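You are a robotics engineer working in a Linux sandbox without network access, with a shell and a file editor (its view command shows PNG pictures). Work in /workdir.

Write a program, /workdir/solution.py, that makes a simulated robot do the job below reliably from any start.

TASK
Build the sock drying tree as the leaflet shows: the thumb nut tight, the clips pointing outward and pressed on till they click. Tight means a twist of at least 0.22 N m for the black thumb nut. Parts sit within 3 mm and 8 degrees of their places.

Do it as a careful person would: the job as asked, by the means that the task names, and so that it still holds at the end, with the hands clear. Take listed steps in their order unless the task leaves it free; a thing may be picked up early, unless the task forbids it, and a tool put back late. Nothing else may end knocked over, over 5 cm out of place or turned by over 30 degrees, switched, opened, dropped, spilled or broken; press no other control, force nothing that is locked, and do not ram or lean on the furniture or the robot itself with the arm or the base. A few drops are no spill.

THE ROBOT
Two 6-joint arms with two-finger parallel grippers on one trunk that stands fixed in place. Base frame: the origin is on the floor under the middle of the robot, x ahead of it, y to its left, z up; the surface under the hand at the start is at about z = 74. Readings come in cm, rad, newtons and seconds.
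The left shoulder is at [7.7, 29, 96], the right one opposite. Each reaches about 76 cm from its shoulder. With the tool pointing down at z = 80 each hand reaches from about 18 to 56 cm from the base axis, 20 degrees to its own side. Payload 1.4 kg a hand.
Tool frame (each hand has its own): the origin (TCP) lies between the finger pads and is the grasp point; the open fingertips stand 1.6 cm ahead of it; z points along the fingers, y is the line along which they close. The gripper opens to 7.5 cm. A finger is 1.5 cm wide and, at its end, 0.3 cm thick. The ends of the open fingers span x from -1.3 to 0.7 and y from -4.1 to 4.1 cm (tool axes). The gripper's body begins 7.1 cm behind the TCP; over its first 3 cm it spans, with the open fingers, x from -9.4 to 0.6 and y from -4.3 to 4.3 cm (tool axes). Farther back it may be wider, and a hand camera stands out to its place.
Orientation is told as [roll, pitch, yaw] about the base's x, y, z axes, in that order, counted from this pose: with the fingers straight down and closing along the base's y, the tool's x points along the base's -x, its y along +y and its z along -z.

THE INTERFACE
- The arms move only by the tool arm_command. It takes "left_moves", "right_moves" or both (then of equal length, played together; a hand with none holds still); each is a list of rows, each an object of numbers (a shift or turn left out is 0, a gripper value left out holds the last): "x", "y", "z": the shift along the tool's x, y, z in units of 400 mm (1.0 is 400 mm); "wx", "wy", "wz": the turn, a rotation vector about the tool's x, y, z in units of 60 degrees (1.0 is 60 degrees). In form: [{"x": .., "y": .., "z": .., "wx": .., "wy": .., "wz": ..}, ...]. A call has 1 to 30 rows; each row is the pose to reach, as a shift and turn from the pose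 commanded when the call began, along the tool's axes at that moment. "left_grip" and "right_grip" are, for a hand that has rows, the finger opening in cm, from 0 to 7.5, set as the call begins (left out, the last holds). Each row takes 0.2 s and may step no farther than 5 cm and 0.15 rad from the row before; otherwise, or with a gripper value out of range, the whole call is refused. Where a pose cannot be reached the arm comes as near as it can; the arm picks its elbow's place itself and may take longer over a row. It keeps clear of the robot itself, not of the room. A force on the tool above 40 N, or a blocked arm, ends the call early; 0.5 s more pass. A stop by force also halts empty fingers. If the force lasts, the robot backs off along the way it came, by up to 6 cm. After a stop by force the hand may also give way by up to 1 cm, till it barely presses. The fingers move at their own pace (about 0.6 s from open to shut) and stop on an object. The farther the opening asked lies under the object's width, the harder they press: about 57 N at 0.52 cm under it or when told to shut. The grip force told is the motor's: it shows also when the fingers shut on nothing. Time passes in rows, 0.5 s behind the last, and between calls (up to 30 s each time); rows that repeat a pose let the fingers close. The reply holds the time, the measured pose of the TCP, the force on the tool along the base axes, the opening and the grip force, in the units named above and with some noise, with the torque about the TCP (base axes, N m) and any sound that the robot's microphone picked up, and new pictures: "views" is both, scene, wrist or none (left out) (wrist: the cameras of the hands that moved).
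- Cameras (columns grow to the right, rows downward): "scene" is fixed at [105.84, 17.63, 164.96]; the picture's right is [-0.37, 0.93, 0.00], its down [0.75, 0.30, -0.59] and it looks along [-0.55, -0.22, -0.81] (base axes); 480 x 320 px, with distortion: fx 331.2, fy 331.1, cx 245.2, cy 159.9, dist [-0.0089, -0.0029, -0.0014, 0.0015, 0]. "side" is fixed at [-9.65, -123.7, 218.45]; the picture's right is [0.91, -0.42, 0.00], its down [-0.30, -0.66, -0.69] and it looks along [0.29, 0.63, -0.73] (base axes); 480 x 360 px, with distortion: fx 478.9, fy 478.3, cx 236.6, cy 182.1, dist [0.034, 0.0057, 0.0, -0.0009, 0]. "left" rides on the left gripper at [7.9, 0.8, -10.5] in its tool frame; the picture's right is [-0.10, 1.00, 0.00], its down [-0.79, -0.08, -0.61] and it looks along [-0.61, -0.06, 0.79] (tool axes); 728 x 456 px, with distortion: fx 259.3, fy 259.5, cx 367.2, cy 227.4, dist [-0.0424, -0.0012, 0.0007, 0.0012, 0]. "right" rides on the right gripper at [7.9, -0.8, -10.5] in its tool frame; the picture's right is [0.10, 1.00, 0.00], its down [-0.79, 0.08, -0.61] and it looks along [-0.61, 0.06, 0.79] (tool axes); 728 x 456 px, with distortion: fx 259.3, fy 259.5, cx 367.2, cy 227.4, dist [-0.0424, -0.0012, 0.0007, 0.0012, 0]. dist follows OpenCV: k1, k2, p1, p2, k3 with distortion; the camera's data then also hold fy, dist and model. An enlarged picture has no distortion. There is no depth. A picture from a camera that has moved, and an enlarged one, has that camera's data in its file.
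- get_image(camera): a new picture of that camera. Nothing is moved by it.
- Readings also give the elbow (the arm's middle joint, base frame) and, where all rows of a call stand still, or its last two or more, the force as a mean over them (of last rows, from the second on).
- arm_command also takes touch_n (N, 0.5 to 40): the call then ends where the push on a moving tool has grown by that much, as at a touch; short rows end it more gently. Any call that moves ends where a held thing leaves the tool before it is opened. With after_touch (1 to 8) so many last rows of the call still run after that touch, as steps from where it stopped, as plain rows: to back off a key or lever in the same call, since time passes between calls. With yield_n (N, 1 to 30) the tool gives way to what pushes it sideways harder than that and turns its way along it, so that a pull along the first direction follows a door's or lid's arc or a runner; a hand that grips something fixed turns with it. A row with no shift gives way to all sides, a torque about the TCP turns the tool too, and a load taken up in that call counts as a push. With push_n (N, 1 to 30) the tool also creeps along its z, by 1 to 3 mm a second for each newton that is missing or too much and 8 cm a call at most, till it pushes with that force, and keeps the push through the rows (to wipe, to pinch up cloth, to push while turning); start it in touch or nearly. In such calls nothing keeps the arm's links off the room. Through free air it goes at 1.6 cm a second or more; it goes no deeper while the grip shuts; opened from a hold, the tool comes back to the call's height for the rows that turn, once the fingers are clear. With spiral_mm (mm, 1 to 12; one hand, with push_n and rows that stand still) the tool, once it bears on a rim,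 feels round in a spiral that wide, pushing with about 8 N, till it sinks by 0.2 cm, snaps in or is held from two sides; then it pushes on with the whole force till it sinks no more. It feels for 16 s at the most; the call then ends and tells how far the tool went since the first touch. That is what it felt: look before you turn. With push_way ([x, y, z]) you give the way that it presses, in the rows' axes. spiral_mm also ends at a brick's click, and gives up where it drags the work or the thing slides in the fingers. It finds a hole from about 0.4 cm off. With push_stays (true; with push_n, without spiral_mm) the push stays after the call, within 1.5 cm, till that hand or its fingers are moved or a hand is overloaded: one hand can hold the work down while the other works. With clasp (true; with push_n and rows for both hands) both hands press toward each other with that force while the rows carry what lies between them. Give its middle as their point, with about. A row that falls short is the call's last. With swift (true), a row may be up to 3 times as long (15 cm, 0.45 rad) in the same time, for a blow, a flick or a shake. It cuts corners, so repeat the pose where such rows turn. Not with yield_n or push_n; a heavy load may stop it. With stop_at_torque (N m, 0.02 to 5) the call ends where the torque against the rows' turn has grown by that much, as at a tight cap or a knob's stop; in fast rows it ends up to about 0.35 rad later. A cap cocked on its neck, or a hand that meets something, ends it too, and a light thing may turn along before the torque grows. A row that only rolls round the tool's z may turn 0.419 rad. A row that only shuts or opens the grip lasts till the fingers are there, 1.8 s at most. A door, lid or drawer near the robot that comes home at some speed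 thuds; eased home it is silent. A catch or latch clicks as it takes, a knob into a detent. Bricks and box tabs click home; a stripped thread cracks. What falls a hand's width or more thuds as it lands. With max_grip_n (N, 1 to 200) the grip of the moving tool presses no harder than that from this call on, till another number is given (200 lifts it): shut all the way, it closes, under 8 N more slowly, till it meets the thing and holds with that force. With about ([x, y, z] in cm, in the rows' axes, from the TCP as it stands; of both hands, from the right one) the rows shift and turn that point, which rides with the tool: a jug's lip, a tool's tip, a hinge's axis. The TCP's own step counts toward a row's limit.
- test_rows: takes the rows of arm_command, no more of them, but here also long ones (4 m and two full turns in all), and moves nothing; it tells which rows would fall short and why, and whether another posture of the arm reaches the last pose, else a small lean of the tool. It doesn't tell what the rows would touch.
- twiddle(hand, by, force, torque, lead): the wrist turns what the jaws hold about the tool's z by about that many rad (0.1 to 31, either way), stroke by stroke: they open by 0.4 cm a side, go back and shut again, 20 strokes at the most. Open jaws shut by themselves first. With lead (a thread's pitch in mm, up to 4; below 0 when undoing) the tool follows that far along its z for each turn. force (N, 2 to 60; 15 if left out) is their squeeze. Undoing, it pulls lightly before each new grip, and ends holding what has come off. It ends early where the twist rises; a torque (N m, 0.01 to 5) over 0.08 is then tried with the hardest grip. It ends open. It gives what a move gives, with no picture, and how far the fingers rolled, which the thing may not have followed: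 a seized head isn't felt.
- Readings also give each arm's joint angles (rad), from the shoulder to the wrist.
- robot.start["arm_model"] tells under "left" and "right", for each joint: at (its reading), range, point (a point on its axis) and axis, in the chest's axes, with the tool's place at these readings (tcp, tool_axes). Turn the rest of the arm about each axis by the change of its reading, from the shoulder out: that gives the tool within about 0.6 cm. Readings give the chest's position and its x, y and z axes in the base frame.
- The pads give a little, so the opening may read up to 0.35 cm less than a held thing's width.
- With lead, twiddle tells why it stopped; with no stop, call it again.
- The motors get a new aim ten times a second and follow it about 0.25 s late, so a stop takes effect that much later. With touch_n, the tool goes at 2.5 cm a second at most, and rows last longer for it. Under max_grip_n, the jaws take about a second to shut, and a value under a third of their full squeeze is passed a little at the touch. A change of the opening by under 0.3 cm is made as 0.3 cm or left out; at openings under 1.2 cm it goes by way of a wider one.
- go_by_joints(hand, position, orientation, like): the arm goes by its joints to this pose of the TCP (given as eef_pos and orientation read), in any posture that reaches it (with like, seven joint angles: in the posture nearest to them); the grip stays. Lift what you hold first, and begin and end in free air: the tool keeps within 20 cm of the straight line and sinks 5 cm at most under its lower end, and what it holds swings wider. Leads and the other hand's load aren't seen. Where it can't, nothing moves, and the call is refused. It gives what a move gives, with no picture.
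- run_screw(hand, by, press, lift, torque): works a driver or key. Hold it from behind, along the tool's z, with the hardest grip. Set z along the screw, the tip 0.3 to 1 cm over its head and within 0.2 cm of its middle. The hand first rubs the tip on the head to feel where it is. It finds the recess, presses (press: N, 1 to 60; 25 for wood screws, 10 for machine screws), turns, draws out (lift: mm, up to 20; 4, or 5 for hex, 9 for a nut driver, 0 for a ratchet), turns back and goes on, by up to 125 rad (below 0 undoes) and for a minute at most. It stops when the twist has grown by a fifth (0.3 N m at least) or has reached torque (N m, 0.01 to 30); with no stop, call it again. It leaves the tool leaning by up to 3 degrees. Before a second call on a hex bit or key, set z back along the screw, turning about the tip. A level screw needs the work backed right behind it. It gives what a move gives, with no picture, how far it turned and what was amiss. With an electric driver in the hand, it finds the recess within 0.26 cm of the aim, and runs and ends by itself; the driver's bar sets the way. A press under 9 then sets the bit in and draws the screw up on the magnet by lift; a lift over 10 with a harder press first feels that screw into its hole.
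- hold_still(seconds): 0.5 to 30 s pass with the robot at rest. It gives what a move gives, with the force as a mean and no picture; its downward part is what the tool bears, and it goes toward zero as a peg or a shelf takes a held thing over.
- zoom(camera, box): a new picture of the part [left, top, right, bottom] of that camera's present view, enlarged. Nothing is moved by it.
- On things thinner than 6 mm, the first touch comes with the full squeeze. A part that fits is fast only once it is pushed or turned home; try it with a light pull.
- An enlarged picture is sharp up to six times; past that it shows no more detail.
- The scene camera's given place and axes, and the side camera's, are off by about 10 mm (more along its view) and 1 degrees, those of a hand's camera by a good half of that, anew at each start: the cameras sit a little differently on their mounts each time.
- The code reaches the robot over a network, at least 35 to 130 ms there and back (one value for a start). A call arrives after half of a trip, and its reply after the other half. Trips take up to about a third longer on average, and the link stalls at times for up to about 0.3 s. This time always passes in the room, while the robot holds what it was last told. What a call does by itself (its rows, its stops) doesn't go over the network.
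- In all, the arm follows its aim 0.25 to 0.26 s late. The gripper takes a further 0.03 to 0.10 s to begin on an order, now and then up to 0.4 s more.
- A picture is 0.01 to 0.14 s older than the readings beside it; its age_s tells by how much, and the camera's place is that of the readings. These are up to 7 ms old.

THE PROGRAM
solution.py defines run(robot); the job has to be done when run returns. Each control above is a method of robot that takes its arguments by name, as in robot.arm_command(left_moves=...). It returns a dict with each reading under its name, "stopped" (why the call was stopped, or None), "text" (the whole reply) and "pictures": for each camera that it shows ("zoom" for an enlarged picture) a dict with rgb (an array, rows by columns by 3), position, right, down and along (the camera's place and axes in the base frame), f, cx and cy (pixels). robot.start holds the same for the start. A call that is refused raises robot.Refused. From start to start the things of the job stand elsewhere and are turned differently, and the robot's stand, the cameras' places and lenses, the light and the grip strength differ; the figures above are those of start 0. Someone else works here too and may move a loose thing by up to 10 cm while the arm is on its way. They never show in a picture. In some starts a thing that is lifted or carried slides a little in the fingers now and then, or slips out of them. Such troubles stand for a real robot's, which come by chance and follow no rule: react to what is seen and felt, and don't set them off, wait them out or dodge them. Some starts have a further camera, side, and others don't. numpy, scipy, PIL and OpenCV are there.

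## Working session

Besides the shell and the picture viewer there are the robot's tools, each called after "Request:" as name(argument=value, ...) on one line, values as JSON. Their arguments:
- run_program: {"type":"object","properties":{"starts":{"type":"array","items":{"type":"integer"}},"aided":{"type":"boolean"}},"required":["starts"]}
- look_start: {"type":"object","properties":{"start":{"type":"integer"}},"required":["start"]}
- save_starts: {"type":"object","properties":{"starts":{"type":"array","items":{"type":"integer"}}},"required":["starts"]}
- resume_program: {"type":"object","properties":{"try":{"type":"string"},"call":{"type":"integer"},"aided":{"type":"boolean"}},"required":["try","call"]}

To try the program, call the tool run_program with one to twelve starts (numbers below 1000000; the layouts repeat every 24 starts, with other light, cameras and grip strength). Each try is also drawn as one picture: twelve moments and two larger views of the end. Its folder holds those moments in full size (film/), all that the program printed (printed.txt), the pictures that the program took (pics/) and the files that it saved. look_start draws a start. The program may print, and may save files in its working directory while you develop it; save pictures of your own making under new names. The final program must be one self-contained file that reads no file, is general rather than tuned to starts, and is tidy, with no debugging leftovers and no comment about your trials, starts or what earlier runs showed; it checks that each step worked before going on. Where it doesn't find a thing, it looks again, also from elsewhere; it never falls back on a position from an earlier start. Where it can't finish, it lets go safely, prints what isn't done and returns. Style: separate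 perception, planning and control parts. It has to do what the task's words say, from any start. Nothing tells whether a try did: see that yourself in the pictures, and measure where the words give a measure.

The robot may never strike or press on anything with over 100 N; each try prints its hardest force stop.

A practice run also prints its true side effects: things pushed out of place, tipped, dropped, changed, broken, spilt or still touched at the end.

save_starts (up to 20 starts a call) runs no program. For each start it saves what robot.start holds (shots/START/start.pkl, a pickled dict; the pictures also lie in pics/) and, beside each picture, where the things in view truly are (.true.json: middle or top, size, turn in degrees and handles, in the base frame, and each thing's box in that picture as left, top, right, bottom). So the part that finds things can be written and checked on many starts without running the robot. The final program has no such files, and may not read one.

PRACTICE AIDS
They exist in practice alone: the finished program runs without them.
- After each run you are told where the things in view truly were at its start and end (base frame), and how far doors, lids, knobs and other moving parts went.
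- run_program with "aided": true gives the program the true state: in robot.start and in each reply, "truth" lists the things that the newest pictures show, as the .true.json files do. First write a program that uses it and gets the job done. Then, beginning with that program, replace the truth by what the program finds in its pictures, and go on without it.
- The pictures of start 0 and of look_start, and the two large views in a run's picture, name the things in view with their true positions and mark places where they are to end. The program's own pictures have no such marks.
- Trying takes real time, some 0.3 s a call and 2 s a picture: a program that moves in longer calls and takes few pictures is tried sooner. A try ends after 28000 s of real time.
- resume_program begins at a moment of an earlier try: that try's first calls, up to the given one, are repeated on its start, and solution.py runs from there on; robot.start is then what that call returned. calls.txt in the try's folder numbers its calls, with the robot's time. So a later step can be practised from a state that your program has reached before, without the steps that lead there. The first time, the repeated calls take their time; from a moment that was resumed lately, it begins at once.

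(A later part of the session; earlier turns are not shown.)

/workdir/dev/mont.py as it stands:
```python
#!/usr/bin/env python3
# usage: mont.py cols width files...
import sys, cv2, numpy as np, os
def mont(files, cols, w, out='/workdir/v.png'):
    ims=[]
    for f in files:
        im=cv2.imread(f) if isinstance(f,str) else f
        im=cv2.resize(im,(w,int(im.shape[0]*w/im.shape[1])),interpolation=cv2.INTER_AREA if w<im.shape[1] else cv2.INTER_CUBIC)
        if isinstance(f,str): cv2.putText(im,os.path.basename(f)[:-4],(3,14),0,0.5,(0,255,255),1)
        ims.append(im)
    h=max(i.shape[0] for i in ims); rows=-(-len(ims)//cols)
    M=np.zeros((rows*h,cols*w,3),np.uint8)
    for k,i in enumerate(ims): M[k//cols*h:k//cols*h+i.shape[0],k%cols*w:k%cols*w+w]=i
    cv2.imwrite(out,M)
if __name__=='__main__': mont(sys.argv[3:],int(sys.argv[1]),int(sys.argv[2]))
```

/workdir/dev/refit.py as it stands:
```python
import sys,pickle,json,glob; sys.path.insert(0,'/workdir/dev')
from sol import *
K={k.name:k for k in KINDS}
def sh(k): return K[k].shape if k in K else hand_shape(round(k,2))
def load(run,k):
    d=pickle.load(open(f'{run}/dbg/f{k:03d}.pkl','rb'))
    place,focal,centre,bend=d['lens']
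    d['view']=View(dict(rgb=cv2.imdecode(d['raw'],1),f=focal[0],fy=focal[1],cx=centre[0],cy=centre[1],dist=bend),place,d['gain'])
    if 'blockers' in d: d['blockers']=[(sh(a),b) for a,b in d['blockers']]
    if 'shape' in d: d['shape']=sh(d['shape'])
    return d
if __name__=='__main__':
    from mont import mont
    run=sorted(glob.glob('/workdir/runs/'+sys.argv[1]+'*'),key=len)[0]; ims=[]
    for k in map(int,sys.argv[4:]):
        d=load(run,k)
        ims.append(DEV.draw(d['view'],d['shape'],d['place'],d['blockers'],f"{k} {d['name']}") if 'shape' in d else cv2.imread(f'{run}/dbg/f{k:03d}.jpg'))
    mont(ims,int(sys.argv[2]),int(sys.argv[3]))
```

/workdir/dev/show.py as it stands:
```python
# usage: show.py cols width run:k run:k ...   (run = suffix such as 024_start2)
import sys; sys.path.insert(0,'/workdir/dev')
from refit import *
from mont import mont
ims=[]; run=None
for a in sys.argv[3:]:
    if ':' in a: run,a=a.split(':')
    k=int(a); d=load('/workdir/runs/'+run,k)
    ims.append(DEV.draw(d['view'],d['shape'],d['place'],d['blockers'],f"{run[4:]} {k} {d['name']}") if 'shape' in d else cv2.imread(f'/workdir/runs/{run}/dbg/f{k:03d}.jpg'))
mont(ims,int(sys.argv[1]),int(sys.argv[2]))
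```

```bash
cd /workdir && awk '$1>=1490' runs/029_start13/dbg/log.txt | grep -E '##|fallen' | grep -v checkpoint | cut -c1-200 | head -70; awk '$1>=1373 && $1<=1378 || $1>=1390 && $1<=1395 || $1>=1406 && $1<=1440' runs/029_start13/dbg/log.txt | grep -v ' move ' | cut -c1-200
```

```text
1493 ## grasp arm right [ 57.66 -30.15  74.6 ] cost -3.554 pitch 90.0 skew 0.0
1501 ## gripped 1.3 of 1.25
1503 ## put down arm [ 57.  -30.   74.7] -80.0
1513 fit 682 fallen arm OK seen 32.3 out 0.82 det 0.88 col 0.97 at [ 56.37 -26.01  74.63] yaw -80.2 tilt 89.9 d [-5.82  0.47 14.66] [-6.3  89.83 -9.91]
1517 ## grasp arm right [ 57.89 -29.76  74.57] cost -3.516 pitch 90.0 skew 0.0
1524 ## gripped 1.3 of 1.25
1526 ## put down arm [ 57.  -30.   74.7] -80.0
1536 fit 692 fallen arm OK seen 33.0 out 0.84 det 0.89 col 0.97 at [ 56.27 -25.94  74.66] yaw -80.4 tilt 89.9 d [-6.22  0.08 14.93] [ -6.28  89.79 -10.01]
1540 ## grasp arm right [ 57.74 -29.69  74.59] cost -3.6 pitch 90.0 skew 0.0
1546 ## gripped 1.3 of 1.25
1548 ## put down arm [ 57.  -30.   74.7] -80.0
1558 fit 702 fallen arm OK seen 32.2 out 0.83 det 0.88 col 0.98 at [ 56.02 -25.96  74.63] yaw -78.4 tilt 89.9 d [-5.61  0.31 14.71] [ -9.59  89.5  -10.15]
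1562 ## grasp arm right [ 57.63 -29.77  74.58] cost -3.562 pitch 90.0 skew 0.0
1569 ## gripped 1.3 of 1.25
1571 ## put down arm [ 57.  -30.   74.7] -80.0
1581 fit 712 fallen arm OK seen 32.6 out 0.89 det 0.91 col 0.94 at [ 56.75 -26.09  74.39] yaw -82.8 tilt 89.7 d [-2.6   1.24 12.27] [ -7.81  89.24 -12.96]
1585 ## grasp arm right [ 58.09 -29.83  74.5 ] cost -3.518 pitch 90.0 skew 0.0
1594 ## gripped 1.31 of 1.25
1596 ## put down arm [ 57.  -30.   74.7] -80.0
1606 fit 722 fallen arm OK seen 34.7 out 0.91 det 0.93 col 0.99 at [ 56.71 -25.84  74.63] yaw -79.7 tilt 89.7 d [-6.23  0.31 14.63] [-6.26 89.66 -9.26]
1606 ## SETTLED missing [] askew ['arm']
1606 ## SCENARIO clip on hub
1606 ## grasp clip left [50.78 24.17 74.6 ] cost 0 pitch 10.0 skew 0.0
1613 ## gripped 1.25 of 1.25
1616 ## DROP at [36.98  1.05 91.17]
1621 fit 727 fallen clip BAD seen 0.0 out 0.00 det 0.00 col 0.00 at [42.73 -1.41 74.12] yaw -40.2 tilt 90.4 d [-44.4   29.99  -1.57] [ 71.69  93.95 118.38]
1622 fit 728 fallen clip OK seen 23.4 out 1.00 det 0.95 col 0.98 at [39.76  2.1  87.67] yaw 142.7 tilt 89.6 d [9.89 0.94 3.27] [ 69.62 -55.71 -11.82]
1627 fit 732 fallen clip OK seen 22.9 out 0.98 det 0.95 col 0.99 at [36.37  4.5  87.57] yaw -36.6 tilt 88.4 d [-31.39  28.68  10.18] [  56.16  107.76 -123.68]
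1627 ## TROUBLE the clip is not as it was seen ['settle_down', 'rescue']
1632 ## grasp clip left [37.81  2.79 87.45] cost -2.976 pitch 90.0 skew 0.0
1639 ## gripped 1.1 of 1.25
1641 ## put down clip [48.  24.  74.6] 0.0
1657 ## grasp arm right [ 58.15 -29.57  74.55] cost -3.398 pitch 90.0 skew 0.0
1664 ## gripped 1.31 of 1.25
1666 ## put down arm [ 57.  -30.   74.7] -80.0
1676 fit 752 fallen arm OK seen 19.4 out 0.91 det 0.91 col 0.98 at [ 56.45 -33.58  76.76] yaw 79.0 tilt 139.4 d [  0.62 -74.77  35.94] [-136.33  -61.18   58.2 ]
1679 fit 755 fallen arm OK seen 40.3 out 0.88 det 0.72 col 0.96 at [ 56.16 -25.68  74.55] yaw -74.0 tilt 8.3 d [  1.78  79.32 -12.7 ] [ -0.42 -24.74 161.63]
1679 ## TROUBLE the arm is not as it was seen ['settle_down', 'rescue']
1683 fit 758 fallen arm OK seen 36.0 out 0.98 det 0.98 col 1.00 at [ 55.77 -25.88  74.86] yaw -70.7 tilt 90.2 d [-4.12  0.91 13.8 ] [-13.82  89.89  -7.06]
1683 ## TROUBLE the arm is not as it was seen ['settle_down', 'rescue']
1688 ## grasp arm right [ 57.6  -29.7   74.61] cost -3.201 pitch 90.0 skew 0.0
1697 ## gripped 1.3 of 1.25
1699 ## put down arm [ 57.  -30.   74.7] -80.0
1700 ## reply stopped in row 11 (right hand): the held thing left the tool; the commanded pose is now the measured one ['stopped in row 11 (right hand): the held thing left the tool; the commanded pos
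1700 ## TROUBLE the arm slipped out of the right hand ['settle_down', 'rescue', 'put_down', 'travel', 'travel', 'follow', '_send']
1706 ## SETTLED missing [] askew []
1706 ## thing arm [72.02 32.22 74.  ] yaw 172.9 tilt 0.0 3 
1706 ## thing arm [42.46 -2.06 86.62] yaw 9.6 tilt 0.6 1 mounted
1706 ## thing arm [34.23 -8.88 86.79] yaw -110.2 tilt 1.2 1 mounted
1706 ## thing arm [51.77 44.14 74.  ] yaw -135.2 tilt 0.0 1 
1706 ## thing arm [39.29 46.25 74.  ] yaw -179.3 tilt 0.0 1 
1706 ## thing arm [ 60.44 -32.16  74.  ] yaw -81.1 tilt 0.0 1 
1706 ## thing clamp collar [39.46 40.86 74.  ] yaw -0.0 tilt 0.0 1 
1706 ## thing clip [ 49.16 -41.45  74.01] yaw -71.8 tilt 0.0 3 
1706 ## thing clip [ 53.72 -18.29  74.01] yaw 74.4 tilt 0.0 2 
1706 ## thing clip [ 62.4  -13.55  73.99] yaw 29.1 tilt 0.0 2 
1706 ## thing clip [ 42.4  -51.72  74.  ] yaw -173.1 tilt 0.0 1 
1706 ## thing clip [ 48.86 -35.79  74.  ] yaw 4.6 tilt 0.0 1 
1706 ## thing clip [48.3  24.27 74.  ] yaw 3.1 tilt 0.0 1 
1706 ## thing drip collar [36.27 -3.1  76.08] yaw 58.3 tilt 0.1 1 mounted
1706 ## thing hub [36.34 -3.1  86.07] yaw -50.5 tilt 0.6 11 mounted
1706 ## thing stand [36.29 -3.12 74.07] yaw 12.8 tilt 0.2 19 mounted
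1706 ## thing thumb nut [ 40.3  -36.19  74.  ] yaw -0.0 tilt 0.0 1 
1706 ## cal left [ 1.44 -0.73  0.36  1.18 -0.77 -0.21  0.    0.04  0.04  0.45  1.14  0.  ] mount [ 0.32 -0.49  0.6  -0.3   0.59 -0.07] bias [-0.27 -0.09 -0.56 -1.41 -3.87  1.22]
1706 ## cal right [ 1.17 -1.29  0.54 -1.43 -0.73  3.42  0.    0.06  0.02  0.41  0.99  0.  ] mount [ 0.23 -0.96 -0.44 -0.37 -0.22  0.08] bias [ 1.15 -0.89 -0.84 -1.65 -0.05  2.74]
1706 ## leaflet (array([75.07, -0.63, 74.  ]), 13)
1706 ## edges [  1.     0.02 -28.5   -0.02   1.    65.     0.02  -1.    61.  ]
1706 ## time real 2462 cpu 156 sim 3218
1373 ## DROP at [ 39.11 -24.27  77.5 ]
1374 ## checkpoint 1374 sim 2557 real 1976
1377 glance 625 ['thumb nut', 'clip', 'clip', 'clip', 'clip']
1378 fit 626 new thumb nut OK seen 16.4 out 0.82 det 0.67 col 0.72 at [ 40.32 -36.23  74.07] yaw -0.0 tilt 0.1 d [-0.87  1.25  0.66] [-0.07 -0.05 -0.01]
1378 ## SETTLED missing [] askew []
1378 ## SCENARIO clamp on arm
1378 ## grasp clamp collar left [46.15 12.07 74.6 ] cost 0 pitch 5.0 skew 0.0
1390 ## DROP at [39.42 44.72 82.62]
1391 ## checkpoint 1391 sim 2597 real 2006
1394 glance 630 ['arm', 'arm', 'clamp collar', 'clip']
1395 fit 631 new clamp collar OK seen 50.2 out 0.95 det 0.96 col 1.00 at [39.44 40.85 73.97] yaw -0.0 tilt 0.1 d [ 1.71  0.51 -0.33] [ 0.05  0.05 -0.  ]
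1395 ## SETTLED missing [] askew []
1395 ## SCENARIO arm on hub
1395 ## grasp arm left [56.61 15.21 74.7 ] cost 0 pitch 15.0 skew 0.0
1406 ## DROP at [39.77 -4.05 92.74]
1407 ## reply None ['heard: thud']
1407 ## checkpoint 1407 sim 2626 real 2027
1410 glance 635 ['thumb nut', 'clip', 'clip']
1413 glance 636 ['arm', 'arm', 'clamp collar', 'clip', 'clip']
1414 fit 637 fallen arm OK seen 41.2 out 0.72 det 0.65 col 0.85 at [45.05 -6.71 79.92] yaw -7.0 tilt 124.6 d [-40.3   48.61  60.53] [124.23 -21.07 -66.37]
1415 fit 638 fallen arm BAD seen 35.3 out 0.59 det 0.53 col 0.54 at [ 42.69 -15.94  86.8 ] yaw 102.5 tilt 42.2 d [ 16.98 -14.68  -1.3 ] [-23.19 -43.86 -10.56]
1417 glance 639 ['arm', 'arm', 'clamp collar', 'clip', 'clip', 'clip', 'clip']
1419 glance 640 ['arm', 'thumb nut', 'thumb nut', 'clip', 'clip', 'clip', 'clip']
1420 fit 641 new thumb nut BAD seen 13.7 out 0.30 det 0.20 col 0.59 at [ 28.14 -65.17  73.99] yaw -0.0 tilt 0.0 d [-72.88  13.97  -0.06] [ 0.    0.01 -0.01]
1422 glance 642 ['clip', 'clip', 'clip']
1423 fit 643 fallen arm OK seen 23.6 out 0.99 det 0.99 col 0.97 at [ 49.78 -10.35  74.72] yaw 110.6 tilt 90.9 d [ 6.38 16.89  8.56] [ 20.65 -88.9   -8.75]
1423 ## checkpoint 1423 sim 2647 real 2049
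1425 fit 644 arm OK seen 22.8 out 0.98 det 0.97 col 0.70 at [49.82 -9.98 74.66] yaw 109.8 tilt 90.5 d [ 0.48  3.62 -0.57] [1.53 1.   1.09]
1427 fit 645 arm OK seen 38.2 out 0.89 det 0.91 col 0.85 at [49.73 -9.93 74.73] yaw 110.5 tilt 90.1 d [-0.94  1.68  0.9 ] [-0.71  0.06 -0.1 ]
1427 ## grasp arm right [47.69 -6.42 74.71] cost -0.693 pitch 90.0 skew 0.0
1429 glance 646 []
1430 fit 647 arm OK seen 36.4 out 0.78 det 0.79 col 1.00 at [ 49.85 -10.16  74.73] yaw 110.4 tilt 90.6 d [ 0.87 -1.36  0.06] [-0.03 -0.56 -0.27]
1430 fit 648 arm moved OK seen 36.4 out 0.77 det 0.78 col 1.00 at [ 49.85 -10.17  74.72] yaw 110.1 tilt 90.7 d [ 0.85 -1.42  0.01] [ 0.15 -0.53 -0.32]
1431 fit 649 fallen arm OK seen 35.3 out 0.94 det 0.95 col 0.99 at [ 49.83 -10.05  74.87] yaw 111.2 tilt 97.6 d [ 7.8   0.44 16.99] [ 24.26 -94.72  -9.43]
1431 ## TROUBLE the arm is not as it was seen ['settle_down', 'rescue', 'take', 'approach']
1431 ## checkpoint 1431 sim 2663 real 2061
1432 ## checkpoint 1432 sim 2666 real 2062
1434 fit 650 arm OK seen 22.3 out 0.67 det 0.71 col 1.00 at [ 49.86 -10.03  74.77] yaw 112.2 tilt 97.7 d [ 0.36  0.26 -1.02] [-0.67 -0.4   0.06]
1434 fit 651 arm moved OK seen 22.8 out 0.68 det 0.72 col 1.00 at [ 49.91 -10.07  74.65] yaw 110.4 tilt 97.5 d [ 0.87 -0.19 -2.14] [1.31 0.56 0.77]
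1435 fit 652 fallen arm OK seen 22.2 out 0.98 det 0.98 col 0.99 at [ 50.02 -10.19  74.56] yaw 113.7 tilt 103.2 d [ 9.08 -1.34 15.06] [  24.34 -100.92   -8.15]
1435 ## TROUBLE the arm is not as it was seen ['settle_down', 'rescue']
1435 ## checkpoint 1435 sim 2668 real 2066
1436 ## checkpoint 1436 sim 2670 real 2067
1438 fit 653 arm OK seen 17.8 out 0.93 det 0.93 col 1.00 at [ 50.04 -10.24  74.56] yaw 113.3 tilt 103.3 d [ 0.24 -0.48  0.12] [ 0.29 -0.01 -0.01]
1440 fit 654 arm OK seen 28.4 out 0.87 det 0.86 col 0.92 at [49.89 -9.83 74.76] yaw 110.7 tilt 103.9 d [-1.29  3.89  2.04] [2.77 0.44 0.93]
1440 ## grasp arm right [47.9  -6.46 74.49] cost 2.704 pitch 90.0 skew 0.0
```

```bash
cd /workdir && python3 dev/show.py 3 500 029_start13:626 637 647 649 652 672 728 752 755
```

```text
(no output)
```

View /workdir/v.png

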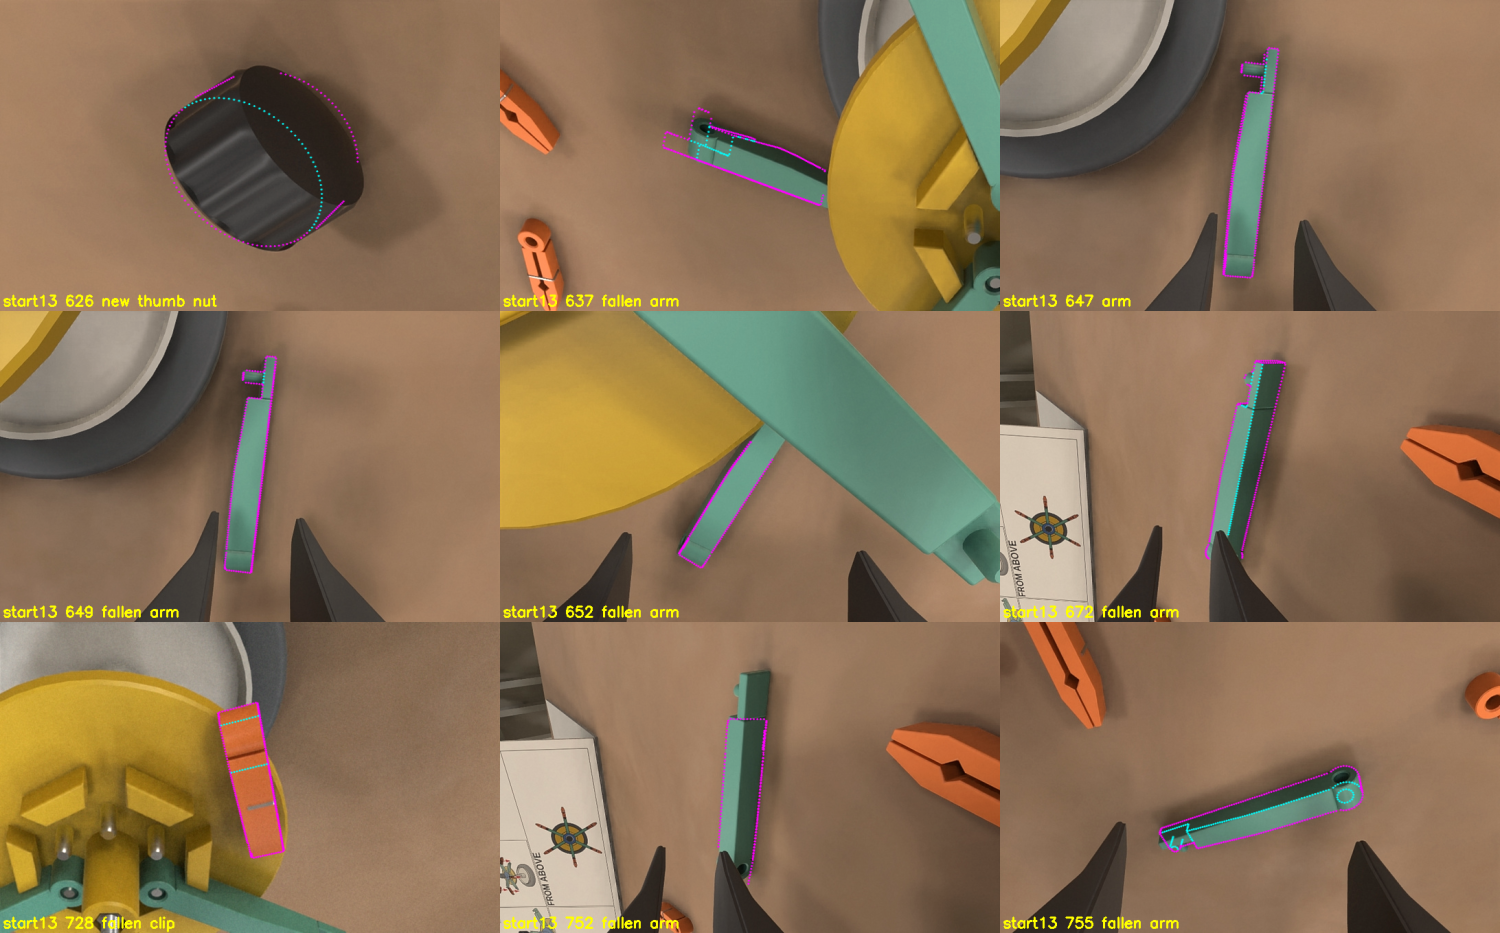

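```bash
cd /workdir && awk '$1>=1355 && $1<=1362 || $1>=1699 && $1<=1706 || $1>=1171 && $1<=1178 || $1>=1639 && $1<=1653' runs/029_start13/dbg/log.txt | grep -v 'thing' | cut -c1-200; ls runs/029_start13 runs/029_start13/film | head -30
```

```text
1171 move r [ 49.34 -41.07  84.04] miss [  2.7 -13.8  19.5 -14.   -0.4  -2.8] F [-1.6  0.4  0.7] T [ 0.   -0.01  0.  ] w 1.25
1171 ## DROP at [ 49.42 -41.09  82.6 ]
1172 ## checkpoint 1172 sim 2161 real 1677
1173 move r [ 49.36 -40.99  84.06] miss [ 1.   1.9 -2.4  2.7  0.1  1. ] F [-0.6  0.3  0.1] T [0.04 0.01 0.  ] w 3.25
1174 move r [ 47.43 -40.57  84.51] miss [-1.2  9.1 -2.   4.9  4.3 -0.7] F [ 2.4 -0.8 -0.4] T [-0.02 -0.01  0.  ] w 7.5
1175 glance 543 ['clip', 'clip', 'clip', 'clip', 'clip']
1176 fit 544 new clip OK seen 28.6 out 0.99 det 0.99 col 0.99 at [ 46.56 -35.98  73.96] yaw 4.5 tilt 0.1 d [-0.94  0.42 -0.4 ] [-0.02  0.08 -0.52]
1176 ## checkpoint 1176 sim 2163 real 1680
1177 move r [ 24.09 -42.52 100.  ] miss [ 6.2 -5.5  3.4 -3.9 -3.6 13.2] F [0.1 0.9 0.1] T [-0.05 -0.03 -0.03] w 7.5
1178 move l [39.17 46.02 79.87] miss [-4.2 -5.9  3.  -2.8  1.6 -7.3] F [-0.9 -0.2  0.9] T [-0.01  0.03 -0.03] w 7.47
1355 ## gripped 1.09 of 1.25
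1356 ## TROUBLE the arm slipped out of the left hand ['settle_down', 'rescue', 'take', 'glide', 'follow', '_send']
1356 ## checkpoint 1356 sim 2527 real 1953
1357 move l [39.27 45.96 79.51] miss [-0.2  1.5 -0.6 -1.4  0.1 -0.2] F [-0.7 -0.3  0.4] T [-0.01 -0.05  0.01] w 0.0
1360 move l [39.28 45.88 84.65] miss [-3.1 15.5 -9.9  0.   0.2 -6.7] F [ 0.3  0.2 -1.6] T [ 0.02 -0.01 -0.07] w 7.46
1361 glance 619 ['arm', 'arm', 'clip']
1362 fit 620 new arm OK seen 40.3 out 0.79 det 0.81 col 0.99 at [43.54 46.17 73.92] yaw -179.4 tilt 0.1 d [83.08  2.05 -0.84] [  0.14   0.09 179.22]
1362 ## SETTLED missing [] askew []
1362 ## SCENARIO nut on side
1362 ## grasp thumb nut right [ 73.15 -27.1   75.17] cost 0 pitch 45.0 skew 0.0
1639 ## gripped 1.1 of 1.25
1640 move l [37.73  2.85 92.11] miss [-1.5  5.9  4.7 -4.9  1.5  0.4] F [-0.3 -0.7 -1. ] T [-0.02 -0.03  0.01] w 1.1
1641 fit 737 held clip OK seen 9.4 out 0.91 det 0.86 col 1.00 at [36.38  4.47 90.6 ] yaw -35.0 tilt 88.8 d [-0.65  0.53  0.12] [-0.37 -0.48 -0.09]
1641 ## put down clip [48.  24.  74.6] 0.0
1642 move l [48.07 25.43 79.19] miss [-0.5 -2.9 -1.2 -3.6  5.4  7.6] F [-0.1  0.3 -0.2] T [ 0.04 -0.02 -0.02] w 1.1
1643 glance 738 ['arm', 'clip', 'clip']
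1644 fit 739 new clip OK seen 13.0 out 0.64 det 0.70 col 0.99 at [ 44.08 -52.96  73.81] yaw 95.4 tilt 0.1 d [  2.13 -30.03  -1.93] [0.14 0.02 1.84]
1645 fit 740 new clip BAD seen 11.2 out 0.35 det 0.28 col 0.51 at [ 63.15 -15.6   73.75] yaw 120.1 tilt 0.3 d [  5.88 -16.2   -2.46] [ 0.16  0.21 -1.37]
1646 fit 741 held clip OK seen 9.7 out 0.95 det 0.94 col 1.00 at [45.98 24.37 78.06] yaw -1.3 tilt 28.4 d [0.17 0.21 0.22] [ 0.04  0.27 -0.04]
1647 move l [48.01 25.37 76.78] miss [ -0.6 -10.3   1.5   3.7   6.1   1.1] F [-0.5 -0.7  0.8] T [0.02 0.   0.03] w 1.1
1648 ease l [48.05 25.38 75.68] miss [ 0.6  0.5 -2.6 -2.5 -1.   2. ] F [ 1.1  1.1 -0.1] T [-0.03 -0.01 -0.03] w 1.09
1650 move l [47.86 27.51 77.17] miss [ 1.6  0.   1.9 -4.5 -8.8  3.1] F [-2.9 -1.1  0.1] T [-0.02 -0.03  0.01] w 2.09
1651 move l [47.73 27.43 80.31] miss [-0.7  6.1  5.8 -8.2 -0.5 -1.2] F [ 1.4  0.4 -0.4] T [0.   0.01 0.03] w 2.09
1652 fit 742 clip OK seen 29.3 out 0.98 det 0.96 col 1.00 at [46.05 24.16 73.96] yaw 3.1 tilt 0.2 d [ 0.4   1.08 -0.44] [0.04 0.16 3.13]
1652 ## checkpoint 1652 sim 3114 real 2394
1653 move l [ 24.03  42.6  100.12] miss [ 2.9 -3.6 -3.   1.6 -6.4  2.6] F [1.6 0.3 0.8] T [0.   0.03 0.02] w 2.09
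1699 fit 763 held arm OK seen 25.1 out 0.99 det 0.98 col 0.88 at [ 55.78 -26.04  77.5 ] yaw -74.5 tilt 90.1 d [ 0.77 -1.84 -0.41] [-0.13 -0.63  0.28]
1699 ## put down arm [ 57.  -30.   74.7] -80.0
1700 ## TROUBLE the arm slipped out of the right hand ['settle_down', 'rescue', 'put_down', 'travel', 'travel', 'follow', '_send']
1700 ## checkpoint 1700 sim 3211 real 2458
1701 move r [ 56.16 -30.82  80.  ] miss [-1.7 -0.4  0.3 -1.7  1.1 -1.4] F [ 0.6 -0.1 -0.1] T [ 0.01 -0.03  0.03] w 0.0
1704 move r [ 55.58 -30.56  85.17] miss [ -0.4 -17.4  19.5  -9.8   0.9   0.4] F [-3.6 -0.8 -1.1] T [ 0.01 -0.02  0.01] w 7.46
1705 glance 764 ['arm', 'clip', 'clip']
1706 fit 765 new arm OK seen 40.4 out 0.84 det 0.62 col 0.94 at [ 59.78 -27.91  74.02] yaw -81.1 tilt 0.0 d [-13.32  83.96   0.24] [   0.04    0.01 -179.85]
1706 ## SETTLED missing [] askew []
1706 ## cal left [ 1.44 -0.73  0.36  1.18 -0.77 -0.21  0.    0.04  0.04  0.45  1.14  0.  ] mount [ 0.32 -0.49  0.6  -0.3   0.59 -0.07] bias [-0.27 -0.09 -0.56 -1.41 -3.87  1.22]
1706 ## cal right [ 1.17 -1.29  0.54 -1.43 -0.73  3.42  0.    0.06  0.02  0.41  0.99  0.  ] mount [ 0.23 -0.96 -0.44 -0.37 -0.22  0.08] bias [ 1.15 -0.89 -0.84 -1.65 -0.05  2.74]
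1706 ## leaflet (array([75.07, -0.63, 74.  ]), 13)
1706 ## edges [  1.     0.02 -28.5   -0.02   1.    65.     0.02  -1.    61.  ]
1706 ## time real 2462 cpu 156 sim 3218
runs/029_start13:
calls.txt
dbg
film
film.png
pics
printed.txt
solution.py

runs/029_start13/film:
00_0s.png
01_76s.png
02_131s.png
03_267s.png
04_541s.png
05_827s.png
06_1023s.png
07_1415s.png
08_1929s.png
09_2506s.png
10_2779s.png
11_3218s.png
```

```bash
cd /workdir && python3 dev/show.py 3 500 029_start13:620 765 544 742 739 425; cat src/e_vision.py
```

```text
# ======================================================================================
# Perception: pictures, colours, and the fit of a shape's edges to a picture
# ======================================================================================

TABLE_TINT = np.array([0.6, 0.48, 0.375], np.float32)
COLOURS = {     # hue, saturation and brightness, once the table has been given its tint
    "table": ((12, 38), (0.22, 0.58), (0.2, 9)),
    "yellow": ((36, 65), (0.55, 1), (0.15, 9)),
    "green": ((100, 190), (0.13, 1), (0.1, 9)),
    "blue": ((200, 260), (0.3, 1), (0.08, 9)),
    "orange": ((0, 28), (0.57, 1), (0.2, 9)),
    "white": ((0, 360), (0, 0.2), (0.42, 9)),
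    "grey": ((0, 360), (0, 0.25), (0.08, 0.55)),
    "dark": ((0, 360), (0, 1), (0, 0.24)),
}


def camera_pose(picture):
    axes = np.c_[picture["right"], picture["down"], picture["along"]]
    return pose(picture["position"], Rotation.from_matrix(axes).as_rotvec())


class Lens:
    """A camera's place and the way that it maps points to pixels."""

    def __init__(self, picture, place):
        self.place, self.eye = place, place[:3, 3]
        self.size = np.array(picture["rgb"].shape[1::-1])
        self.focal = np.array([picture["f"], picture.get("fy", picture["f"])], float)
        self.centre = np.array([picture["cx"], picture["cy"]], float)
        self.bend = np.array(picture.get("dist", np.zeros(5)), float)

    def local(self, points):
        return (np.asarray(points) - self.eye) @ self.place[:3, :3]

    def pixels(self, points):
        local = self.local(points)
        flat = np.clip(local[..., :2] / np.maximum(local[..., 2:], 0.3), -1.9, 1.9)
        x, y, r2 = flat[..., 0], flat[..., 1], (flat ** 2).sum(-1)
        k1, k2, p1, p2, _ = self.bend
        scale = 1 + k1 * np.minimum(r2, 3.2) + k2 * np.minimum(r2, 3.2) ** 2
        bent = [x * scale + 2 * p1 * x * y + p2 * (r2 + 2 * x * x), y * scale + p1 * (r2 + 2 * y * y) + 2 * p2 * x * y]
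        return np.stack(bent, -1) * self.focal + self.centre

    def shows(self, pixels, border=4):
        return ((pixels > border) & (pixels < self.size - 1 - border)).all(-1)

    def on_level(self, pixels, z):
        """Where the rays through these pixels meet a level plane."""
        flat = cv2.undistortPoints(((pixels - self.centre) / self.focal).reshape(-1, 1, 2), np.eye(3), self.bend)[:, 0]
        rays = np.c_[flat, np.ones(len(flat))] @ self.place[:3, :3].T
        return self.eye + rays * ((z - self.eye[2]) / np.minimum(rays[:, 2:], -1e-3))

    def silhouette(self, shape, place):
        image = np.zeros(self.size[::-1], np.uint8)
        for corners in shape.corners:
            cv2.fillConvexPoly(image, cv2.convexHull(self.pixels(apply(place, corners)).round().astype(np.int32)), 1)
        return image

    def unhidden(self, points, blockers):
        """Which points are not behind one of the blockers, each a shape with its place."""
        seen = np.ones(len(points), bool)
        rays = points - self.eye
        lengths = np.linalg.norm(rays, axis=1)
        for shape, place in blockers:
            middle, radius = apply(place, shape.bounds[0]) - self.eye, shape.bounds[1] + 0.2
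            share = np.clip(rays @ middle / lengths ** 2, 0, 1)
            near = seen & (np.linalg.norm(share[:, None] * rays - middle, axis=1) < radius)
            if near.any():
                back = inverse(place)
                seen[near] = ~shape.hides(apply(back, self.eye), apply(back, points[near]), 0.05)
        return seen


class View(Lens):
    def __init__(self, picture, place, gain):
        super().__init__(picture, place)
        self.gain, self.raw = gain, picture["rgb"]  # dev
        self.rgb = picture["rgb"].astype(np.float32) / 255 * gain
        self.hsv = cv2.cvtColor(cv2.GaussianBlur(self.rgb, (0, 0), 0.8), cv2.COLOR_RGB2HSV)
        table = self.mask("table")
        if table.mean() > 0.05:
            exposure = np.clip(TABLE_TINT[0] / np.percentile(self.hsv[..., 2][table], 65), 0.5, 1.5)
            self.rgb *= exposure
            self.hsv[..., 2] *= exposure

    def mask(self, colour):
        low, high = np.array(COLOURS[colour], np.float32).T
        found = cv2.inRange(self.hsv, low, high + 1e-3) > 0
        if colour == "dark":
            found |= self.mask("grey") & (self.hsv[..., 2] < 0.4)
        return found


def colour_gain(pictures):
    """Factors for red, green and blue that give the table, in the upper part of the pictures, its tint."""
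    pixels = np.vstack([picture["rgb"][:190:4, 120:-120:4].reshape(-1, 3) for picture in pictures]).astype(np.float32) / 255
    hue, saturation, value = cv2.cvtColor(pixels[None], cv2.COLOR_RGB2HSV)[0].T
    brown = (hue > 5) & (hue < 42) & (saturation > 0.15) & (saturation < 0.62) & (value > 0.15)
    return TABLE_TINT / np.median(pixels[brown] if brown.any() else pixels, 0)


def looked_up(image, pixels):
    columns, rows = np.clip(pixels.round().astype(int), 0, np.array(image.shape[1::-1]) - 1).T
    return image[rows, columns]


@dataclass
class Edges:
    """The visible edge points of a shape at a place."""
    points: np.ndarray      # in the shape's frame
    pixels: np.ndarray
    normals: np.ndarray     # across the edge in the picture; on the outline they point outward
    outline: np.ndarray


def visible_edges(view, shape, place, blockers):
    eye = apply(inverse(place), view.eye)
    points, tangents = shape.edges(eye)
    world = apply(place, points)
    pixels = view.pixels(world)
    along = view.pixels(apply(place, points + 0.01 * tangents)) - pixels
    lengths = np.linalg.norm(along, axis=1)
    keep = view.shows(pixels) & (lengths > 0.003 * view.focal[0] / np.maximum(view.local(world)[:, 2], 1))
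    keep &= ~shape.hides(eye, points, -0.012)
    keep[keep] = view.unhidden(world[keep], blockers)
    points, pixels, normals = points[keep], pixels[keep], along[keep, ::-1] * (-1, 1) / lengths[keep, None]
    body = view.silhouette(shape, place).astype(int)
    side = looked_up(body, pixels - 4 * normals) - looked_up(body, pixels + 4 * normals)
    return Edges(points, pixels, normals * np.where(side < 0, -1, 1)[:, None], (side != 0) & (points[:, 2] < shape.coloured_up_to))


def edge_offsets(image, pixels, normals, reach):
    """Along each normal, the offset and strength of the best edge within reach. In a mask it must fall outward."""
    steps = np.arange(-reach - 3, reach + 3.1, 0.5)
    profiles = 0
    for aside in (-1.5, 0, 1.5):
        grid = (pixels + aside * normals[:, ::-1] * (1, -1))[:, None] + steps[:, None] * normals[:, None]
        profiles += cv2.remap(image, grid.astype(np.float32), None, cv2.INTER_LINEAR, borderMode=cv2.BORDER_REPLICATE) / 3
    if image.ndim == 2:
        strength = -gaussian_filter1d(profiles, 3, axis=1, order=1) * 12
    else:
        strength = np.linalg.norm(gaussian_filter1d(profiles, 1.6, axis=1, order=1), axis=2) * 45
    peak = (strength >= np.roll(strength, 1, 1)) & (strength > np.roll(strength, -1, 1)) & (np.abs(steps) <= reach)
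    score = peak * strength * np.exp(-0.85 * (steps / reach) ** 2)
    rows, best = np.arange(len(pixels)), score.argmax(1).clip(1, len(steps) - 2)
    before, at, after = (strength[rows, best + k] for k in (-1, 0, 1))
    offsets = steps[best] + 0.25 * (before - after) / np.minimum(before - 2 * at + after, -1e-6)
    found = (score[rows, best] > 0) & (at > 0.25)
    return np.where(found, offsets, 0), np.where(found, np.minimum(at, 1), 0)


@dataclass
class Fit:
    place: np.ndarray
    information: np.ndarray     # what the picture alone tells about a shift and turn from that place
    pull: np.ndarray            # and the way in which it pulls
    seen: float = 0.0           # length of the visible edges
    outline: float = 0.0        # share of the outline that lies on an edge of the picture
    detail: float = 0.0         # the same for all edges
    colour: float = 0.0         # share of the outline with the right colour inside

    @property
    def good(self):
        return self.seen > 2.5 and self.outline > 0.55 and self.colour > (0.2 if self.detail > 0.85 else 0.6)

    @property
    def exact(self):
        return self.good and min(self.outline, self.detail) > 0.8

    @property
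    def merit(self):
        return self.outline + self.detail + self.colour


class Fitter:
    """Finds the place of a shape in a view, from a guess with its covariance."""

    MODEL_ERROR, PIXEL_ERROR, INDEPENDENT_POINTS = 0.015, 0.4, 20
    COARSE = ((True, 24), (True, 12), (True, 6))        # stages: by the colour's mask or not, reach in pixels
    FINE = ((False, 4), (False, 3), (False, 2.5))

    def __init__(self, view, shape, blockers):
        self.view, self.shape, self.blockers = view, shape, blockers
        self.mask = cv2.morphologyEx(view.mask(shape.colour).astype(np.float32), cv2.MORPH_CLOSE, np.ones((5, 5)))

    def fit(self, guess, spread, starts=()):
        """The best fit, begun at the guess or else at each of the starts."""
        spread = spread + np.diag([1e-6] * 3 + [1e-9] * 3)
        fits = [self._refine(self._slide(start, spread), start, spread, self.COARSE + self.FINE) for start in (starts or [guess])]
        fits.append(self._refine(guess, guess, spread, ((False, 8),) + self.FINE))
        return max(fits, key=lambda fit: fit.merit)

    def gap(self, a, b):
        """How far apart two places of the shape look."""
        first, second = (self.view.pixels(apply(place, self.shape.points)) for place in (a, b))
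        return np.linalg.norm(first - second, axis=1)[self.view.shows(second)].mean() / self._scale(b)

    def _scale(self, place):
        """Pixels a cm."""
        return self.view.focal[0] / max(3.0, self.view.local(apply(place, self.shape.bounds[0]))[2])

    def _slide(self, place, spread):
        """Shifts the shape across the picture to where it best covers its colour."""
        view, scale = self.view, self._scale(place)
        across = view.place[:3, :2]
        doubt = 3 * scale * math.sqrt(np.linalg.eigvalsh(across.T @ spread[:3, :3] @ across).max())
        if doubt < 10:
            return place
        window = int(min(doubt, 240) / 3)
        body, field = view.silhouette(self.shape, place)[::3, ::3], (2 * self.mask - 1)[::3, ::3]
        for shape, at in self.blockers:
            if shape.colour in ("dark", self.shape.colour):
                field = field * (1 - view.silhouette(shape, at)[::3, ::3])
        template = 2.0 * body.astype(np.float32) - cv2.dilate(body, np.ones((9, 9)))
        scores = cv2.matchTemplate(np.pad(field, window), template, cv2.TM_CCORR)
        offsets = np.stack(np.meshgrid(*[np.arange(-window, window + 1)] * 2), -1)
        scores = scores - 0.05 * body.sum() * (offsets ** 2).sum(-1) / window ** 2
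        return shifted(place, across @ offsets.reshape(-1, 2)[scores.argmax()] * 3 / scale)

    def _refine(self, place, guess, spread, stages):
        prior = np.linalg.inv(spread)
        fit = Fit(place, np.zeros((6, 6)), np.zeros(6))
        for coarse, reach in stages:
            edges = visible_edges(self.view, self.shape, fit.place, self.blockers)
            use = edges.outline if coarse else np.ones(len(edges.points), bool)
            if use.sum() < 8:
                continue
            offsets, weights = edge_offsets(self.mask if coarse else self.view.rgb, edges.pixels[use], edges.normals[use], reach)
            found = edges.pixels[use] + offsets[:, None] * edges.normals[use]
            for _ in range(3):
                fit = self._step(fit.place, edges.points[use], found, edges.normals[use], weights, reach, guess, prior)
        return self._rate(fit)

    def _step(self, place, points, found, normals, weights, reach, guess, prior):
        view, scale = self.view, self._scale(place)
        world = apply(place, points)
        local = view.local(world)
        misses = ((found - view.pixels(world)) * normals).sum(1)
        slopes = np.c_[normals, -(normals * local[:, :2]).sum(1) / local[:, 2]] * view.focal[0] / local[:, 2:]
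        slopes = slopes @ view.place[:3, :3].T
        rows = np.c_[slopes, np.cross(world - place[:3, 3], slopes)]
        weights = weights / (1 + (misses / max(0.7, reach / 4)) ** 2)
        weights *= min(1, self.INDEPENDENT_POINTS / (weights.sum() + 1e-9))
        weights /= self.PIXEL_ERROR ** 2 + (self.MODEL_ERROR * scale) ** 2
        information, pull = rows.T @ (weights[:, None] * rows), rows.T @ (weights * misses)
        step = np.linalg.solve(information + prior, pull - prior @ between(guess, place))
        return Fit(nudged(place, step), information, pull - information @ step)

    def _rate(self, fit):
        edges = visible_edges(self.view, self.shape, fit.place, self.blockers)
        if edges.outline.sum() >= 8:
            tolerance = max(1.3, self.shape.roughness * self._scale(fit.place))
            offsets, weights = edge_offsets(self.view.rgb, edges.pixels, edges.normals, tolerance + 1)
            on_edge = (weights > 0) & (np.abs(offsets) < tolerance)
            fit.seen = len(on_edge) * self.shape.spacing
            fit.outline, fit.detail = on_edge[edges.outline].mean(), on_edge.mean()
            fit.colour = looked_up(self.mask, edges.pixels - 5 * edges.normals)[edges.outline].mean()
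        return fit


@dataclass
class Patch:
    """A patch of a part's colour, measured as if it lay at a given level."""
    kind: Kind
    pixel: np.ndarray
    length: float           # as shares of the part's length
    width: float
    yaw: float
    whole: bool
    on_table: bool

    def has_size(self, least):
        return least < self.length < 1.35 + 2.5 / self.kind.length and (self.kind.slender or self.width > 0.9 * least)


def patches(view, kind, ignored, level=TABLE):
    table, found = view.mask("table"), []
    barred = cv2.dilate(ignored, np.ones((11, 11))) > 0
    barred[:2] = barred[-2:] = barred[:, :2] = barred[:, -2:] = True
    mask = cv2.morphologyEx((view.mask(kind.shape.colour) & (ignored == 0)).astype(np.uint8), cv2.MORPH_CLOSE, np.ones((3, 3)))
    if kind in (STAND, DRIP, NUT):
        mask = cv2.morphologyEx(mask, cv2.MORPH_OPEN, np.ones((5, 5)))
    count, labels, stats, _ = cv2.connectedComponentsWithStats(mask)
    for label in np.nonzero(stats[1:, 4] >= 20)[0] + 1:
        patch = labels == label
        around = (cv2.dilate(patch.astype(np.uint8), np.ones((11, 11))) > 0) & ~cv2.dilate(mask, np.ones((5, 5))).astype(bool)
        on_table = (table | barred)[around].sum() > 0.5 * around.sum() and table[around].sum() > 0.25 * around.sum()
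        spots = view.on_level(np.argwhere(patch)[:, ::-1].astype(float), level + kind.middle[2])
        centre, (a, b), angle = cv2.minAreaRect(spots[:, :2].astype(np.float32))
        found.append(Patch(kind, view.pixels((*centre, level + kind.middle[2])), max(a, b) / kind.length, min(a, b) / kind.length,
                           (angle + 90 * (b > a)) * DEG * kind.slender, not barred[patch].any(), on_table))
    return found


def hex_scores(view, stand, yaws, blockers):
    """How well the corners of the stand's hexagon, at each of the yaws, lie on edges of the picture."""
    axis = apply(stand, np.linspace(POST_TOP + 0.5, HEX_TOP - 0.4, 30)[:, None] * UP)
    axis = axis[view.shows(view.pixels(axis)) & view.unhidden(axis, blockers)]
    if len(axis) < 12:
        return np.zeros(len(yaws))
    towards = math.atan2(*(view.eye - axis[0])[1::-1])
    away, aside = apart(view.eye, axis[0]), np.arange(-0.9, 0.9, 0.005)
    grid = view.pixels(axis[:, None] + aside[:, None] * heading(towards + math.pi / 2)).astype(np.float32)
    profile = cv2.remap(view.rgb, grid, None, cv2.INTER_LINEAR, borderMode=cv2.BORDER_REPLICATE)
    strength = np.linalg.norm(np.median(gaussian_filter1d(profile, 3, axis=1, order=1), axis=0), axis=1) ** 0.5
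    strength = strength / strength.mean() - 1
    shifts, scores, radius = np.arange(-0.1, 0.1, 0.005), [], 1 / math.sqrt(3)
    for yaw in yaws:
        corners = wrap(yaw + np.arange(30, 360, 60) * DEG - towards)
        corners = corners[np.abs(corners) < 120 * DEG - math.asin(0.5 / away)]
        across = radius * np.sin(corners) * away / (away - radius * np.cos(corners))
        scores.append(np.interp(shifts[:, None] + across, aside, strength).sum(1).max())
    return np.array(scores)


class TableMap:
    """Where the table's top ends, and where the leaflet stands on it, from views of it."""

    CELL, ORIGIN, SIZE = 0.5, np.array([10.0, -80.0]), (180, 320)

    def __init__(self, views):
        cells = np.stack(np.meshgrid(*map(np.arange, self.SIZE), indexing="ij"), -1)
        points = np.concatenate([self.ORIGIN + cells * self.CELL, np.full((*self.SIZE, 1), TABLE)], -1).reshape(-1, 3)
        layers = []
        for view, hand_mask in views:
            pixels = view.pixels(points)
            unseen = ~view.shows(pixels) | (looked_up(hand_mask, pixels) > 0)
            layers.append(np.ma.array(looked_up(view.hsv[..., 1:], pixels), mask=np.c_[unseen, unseen]))
        saturation, brightness = np.ma.median(np.ma.array(layers), 0).filled(0).T.reshape(2, *self.SIZE)
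        _, self.edges = max((self._find_edges(saturation, yaw * DEG) for yaw in range(-12, 13)), key=lambda each: each[0])
        _, self.leaflet = max((self._find_leaflet(brightness - saturation, yaw * DEG) for yaw in range(-40, 41)), key=lambda each: each[0])

    def _turned(self, image, yaw, ahead, aside):
        """The map on a grid with this heading."""
        points = ahead[:, None, None] * heading(yaw)[:2] + aside[:, None] * heading(yaw + math.pi / 2)[:2]
        return looked_up(image.T, (points.reshape(-1, 2) - self.ORIGIN) / self.CELL).reshape(points.shape[:2])

    def _find_edges(self, saturation, yaw):
        """How well the wood's colour falls off along lines of this heading; and the near, right and left edge."""
        ahead, aside, axes = np.arange(10, 62, self.CELL), np.arange(-74, 74, self.CELL), upright((0, 0, 0), yaw)[:2, :2].T
        image = self._turned(saturation, yaw, ahead, aside)
        rise = np.median(gaussian_filter1d(image, 2, axis=0, order=1)[:, np.abs(aside + 10) < 45], 1)[ahead < 36]
        rise_left = np.median(gaussian_filter1d(image, 2, axis=1, order=1)[ahead > 32], 0)
        near = ahead[np.nonzero(rise >= 0.7 * rise.max())[0].max(initial=0)]
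        right = aside[(aside < -40) & (rise_left > 0.006)].max(initial=aside[0])
        left = aside[(aside > 30) & (rise_left < -0.006)].min(initial=aside[-1])
        return rise.max(), np.array([(*axes[0], -near), (*axes[1], -right), (*-axes[1], left)])

    def _find_leaflet(self, whiteness, yaw):
        """The best step from wood to paper with this heading and the leaflet's width: its strength and its middle."""
        ahead, aside = np.arange(35, 90, self.CELL), np.arange(-80, 80, self.CELL)
        rise = gaussian_filter1d(self._turned(whiteness, yaw, ahead, aside), 2, axis=0, order=1)
        rise = uniform_filter1d(rise, round(LEAFLET_WIDTH / self.CELL), axis=1)
        row, column = np.unravel_index(rise.argmax(), rise.shape)
        return rise.max(), upright(TABLE * UP, yaw) @ pose((ahead[row], aside[column], 0))

    def from_edge(self, points):
        """How far these points lie within the table's top."""
        return (points[..., :2] @ self.edges[:, :2].T + self.edges[:, 2]).min(-1)
```

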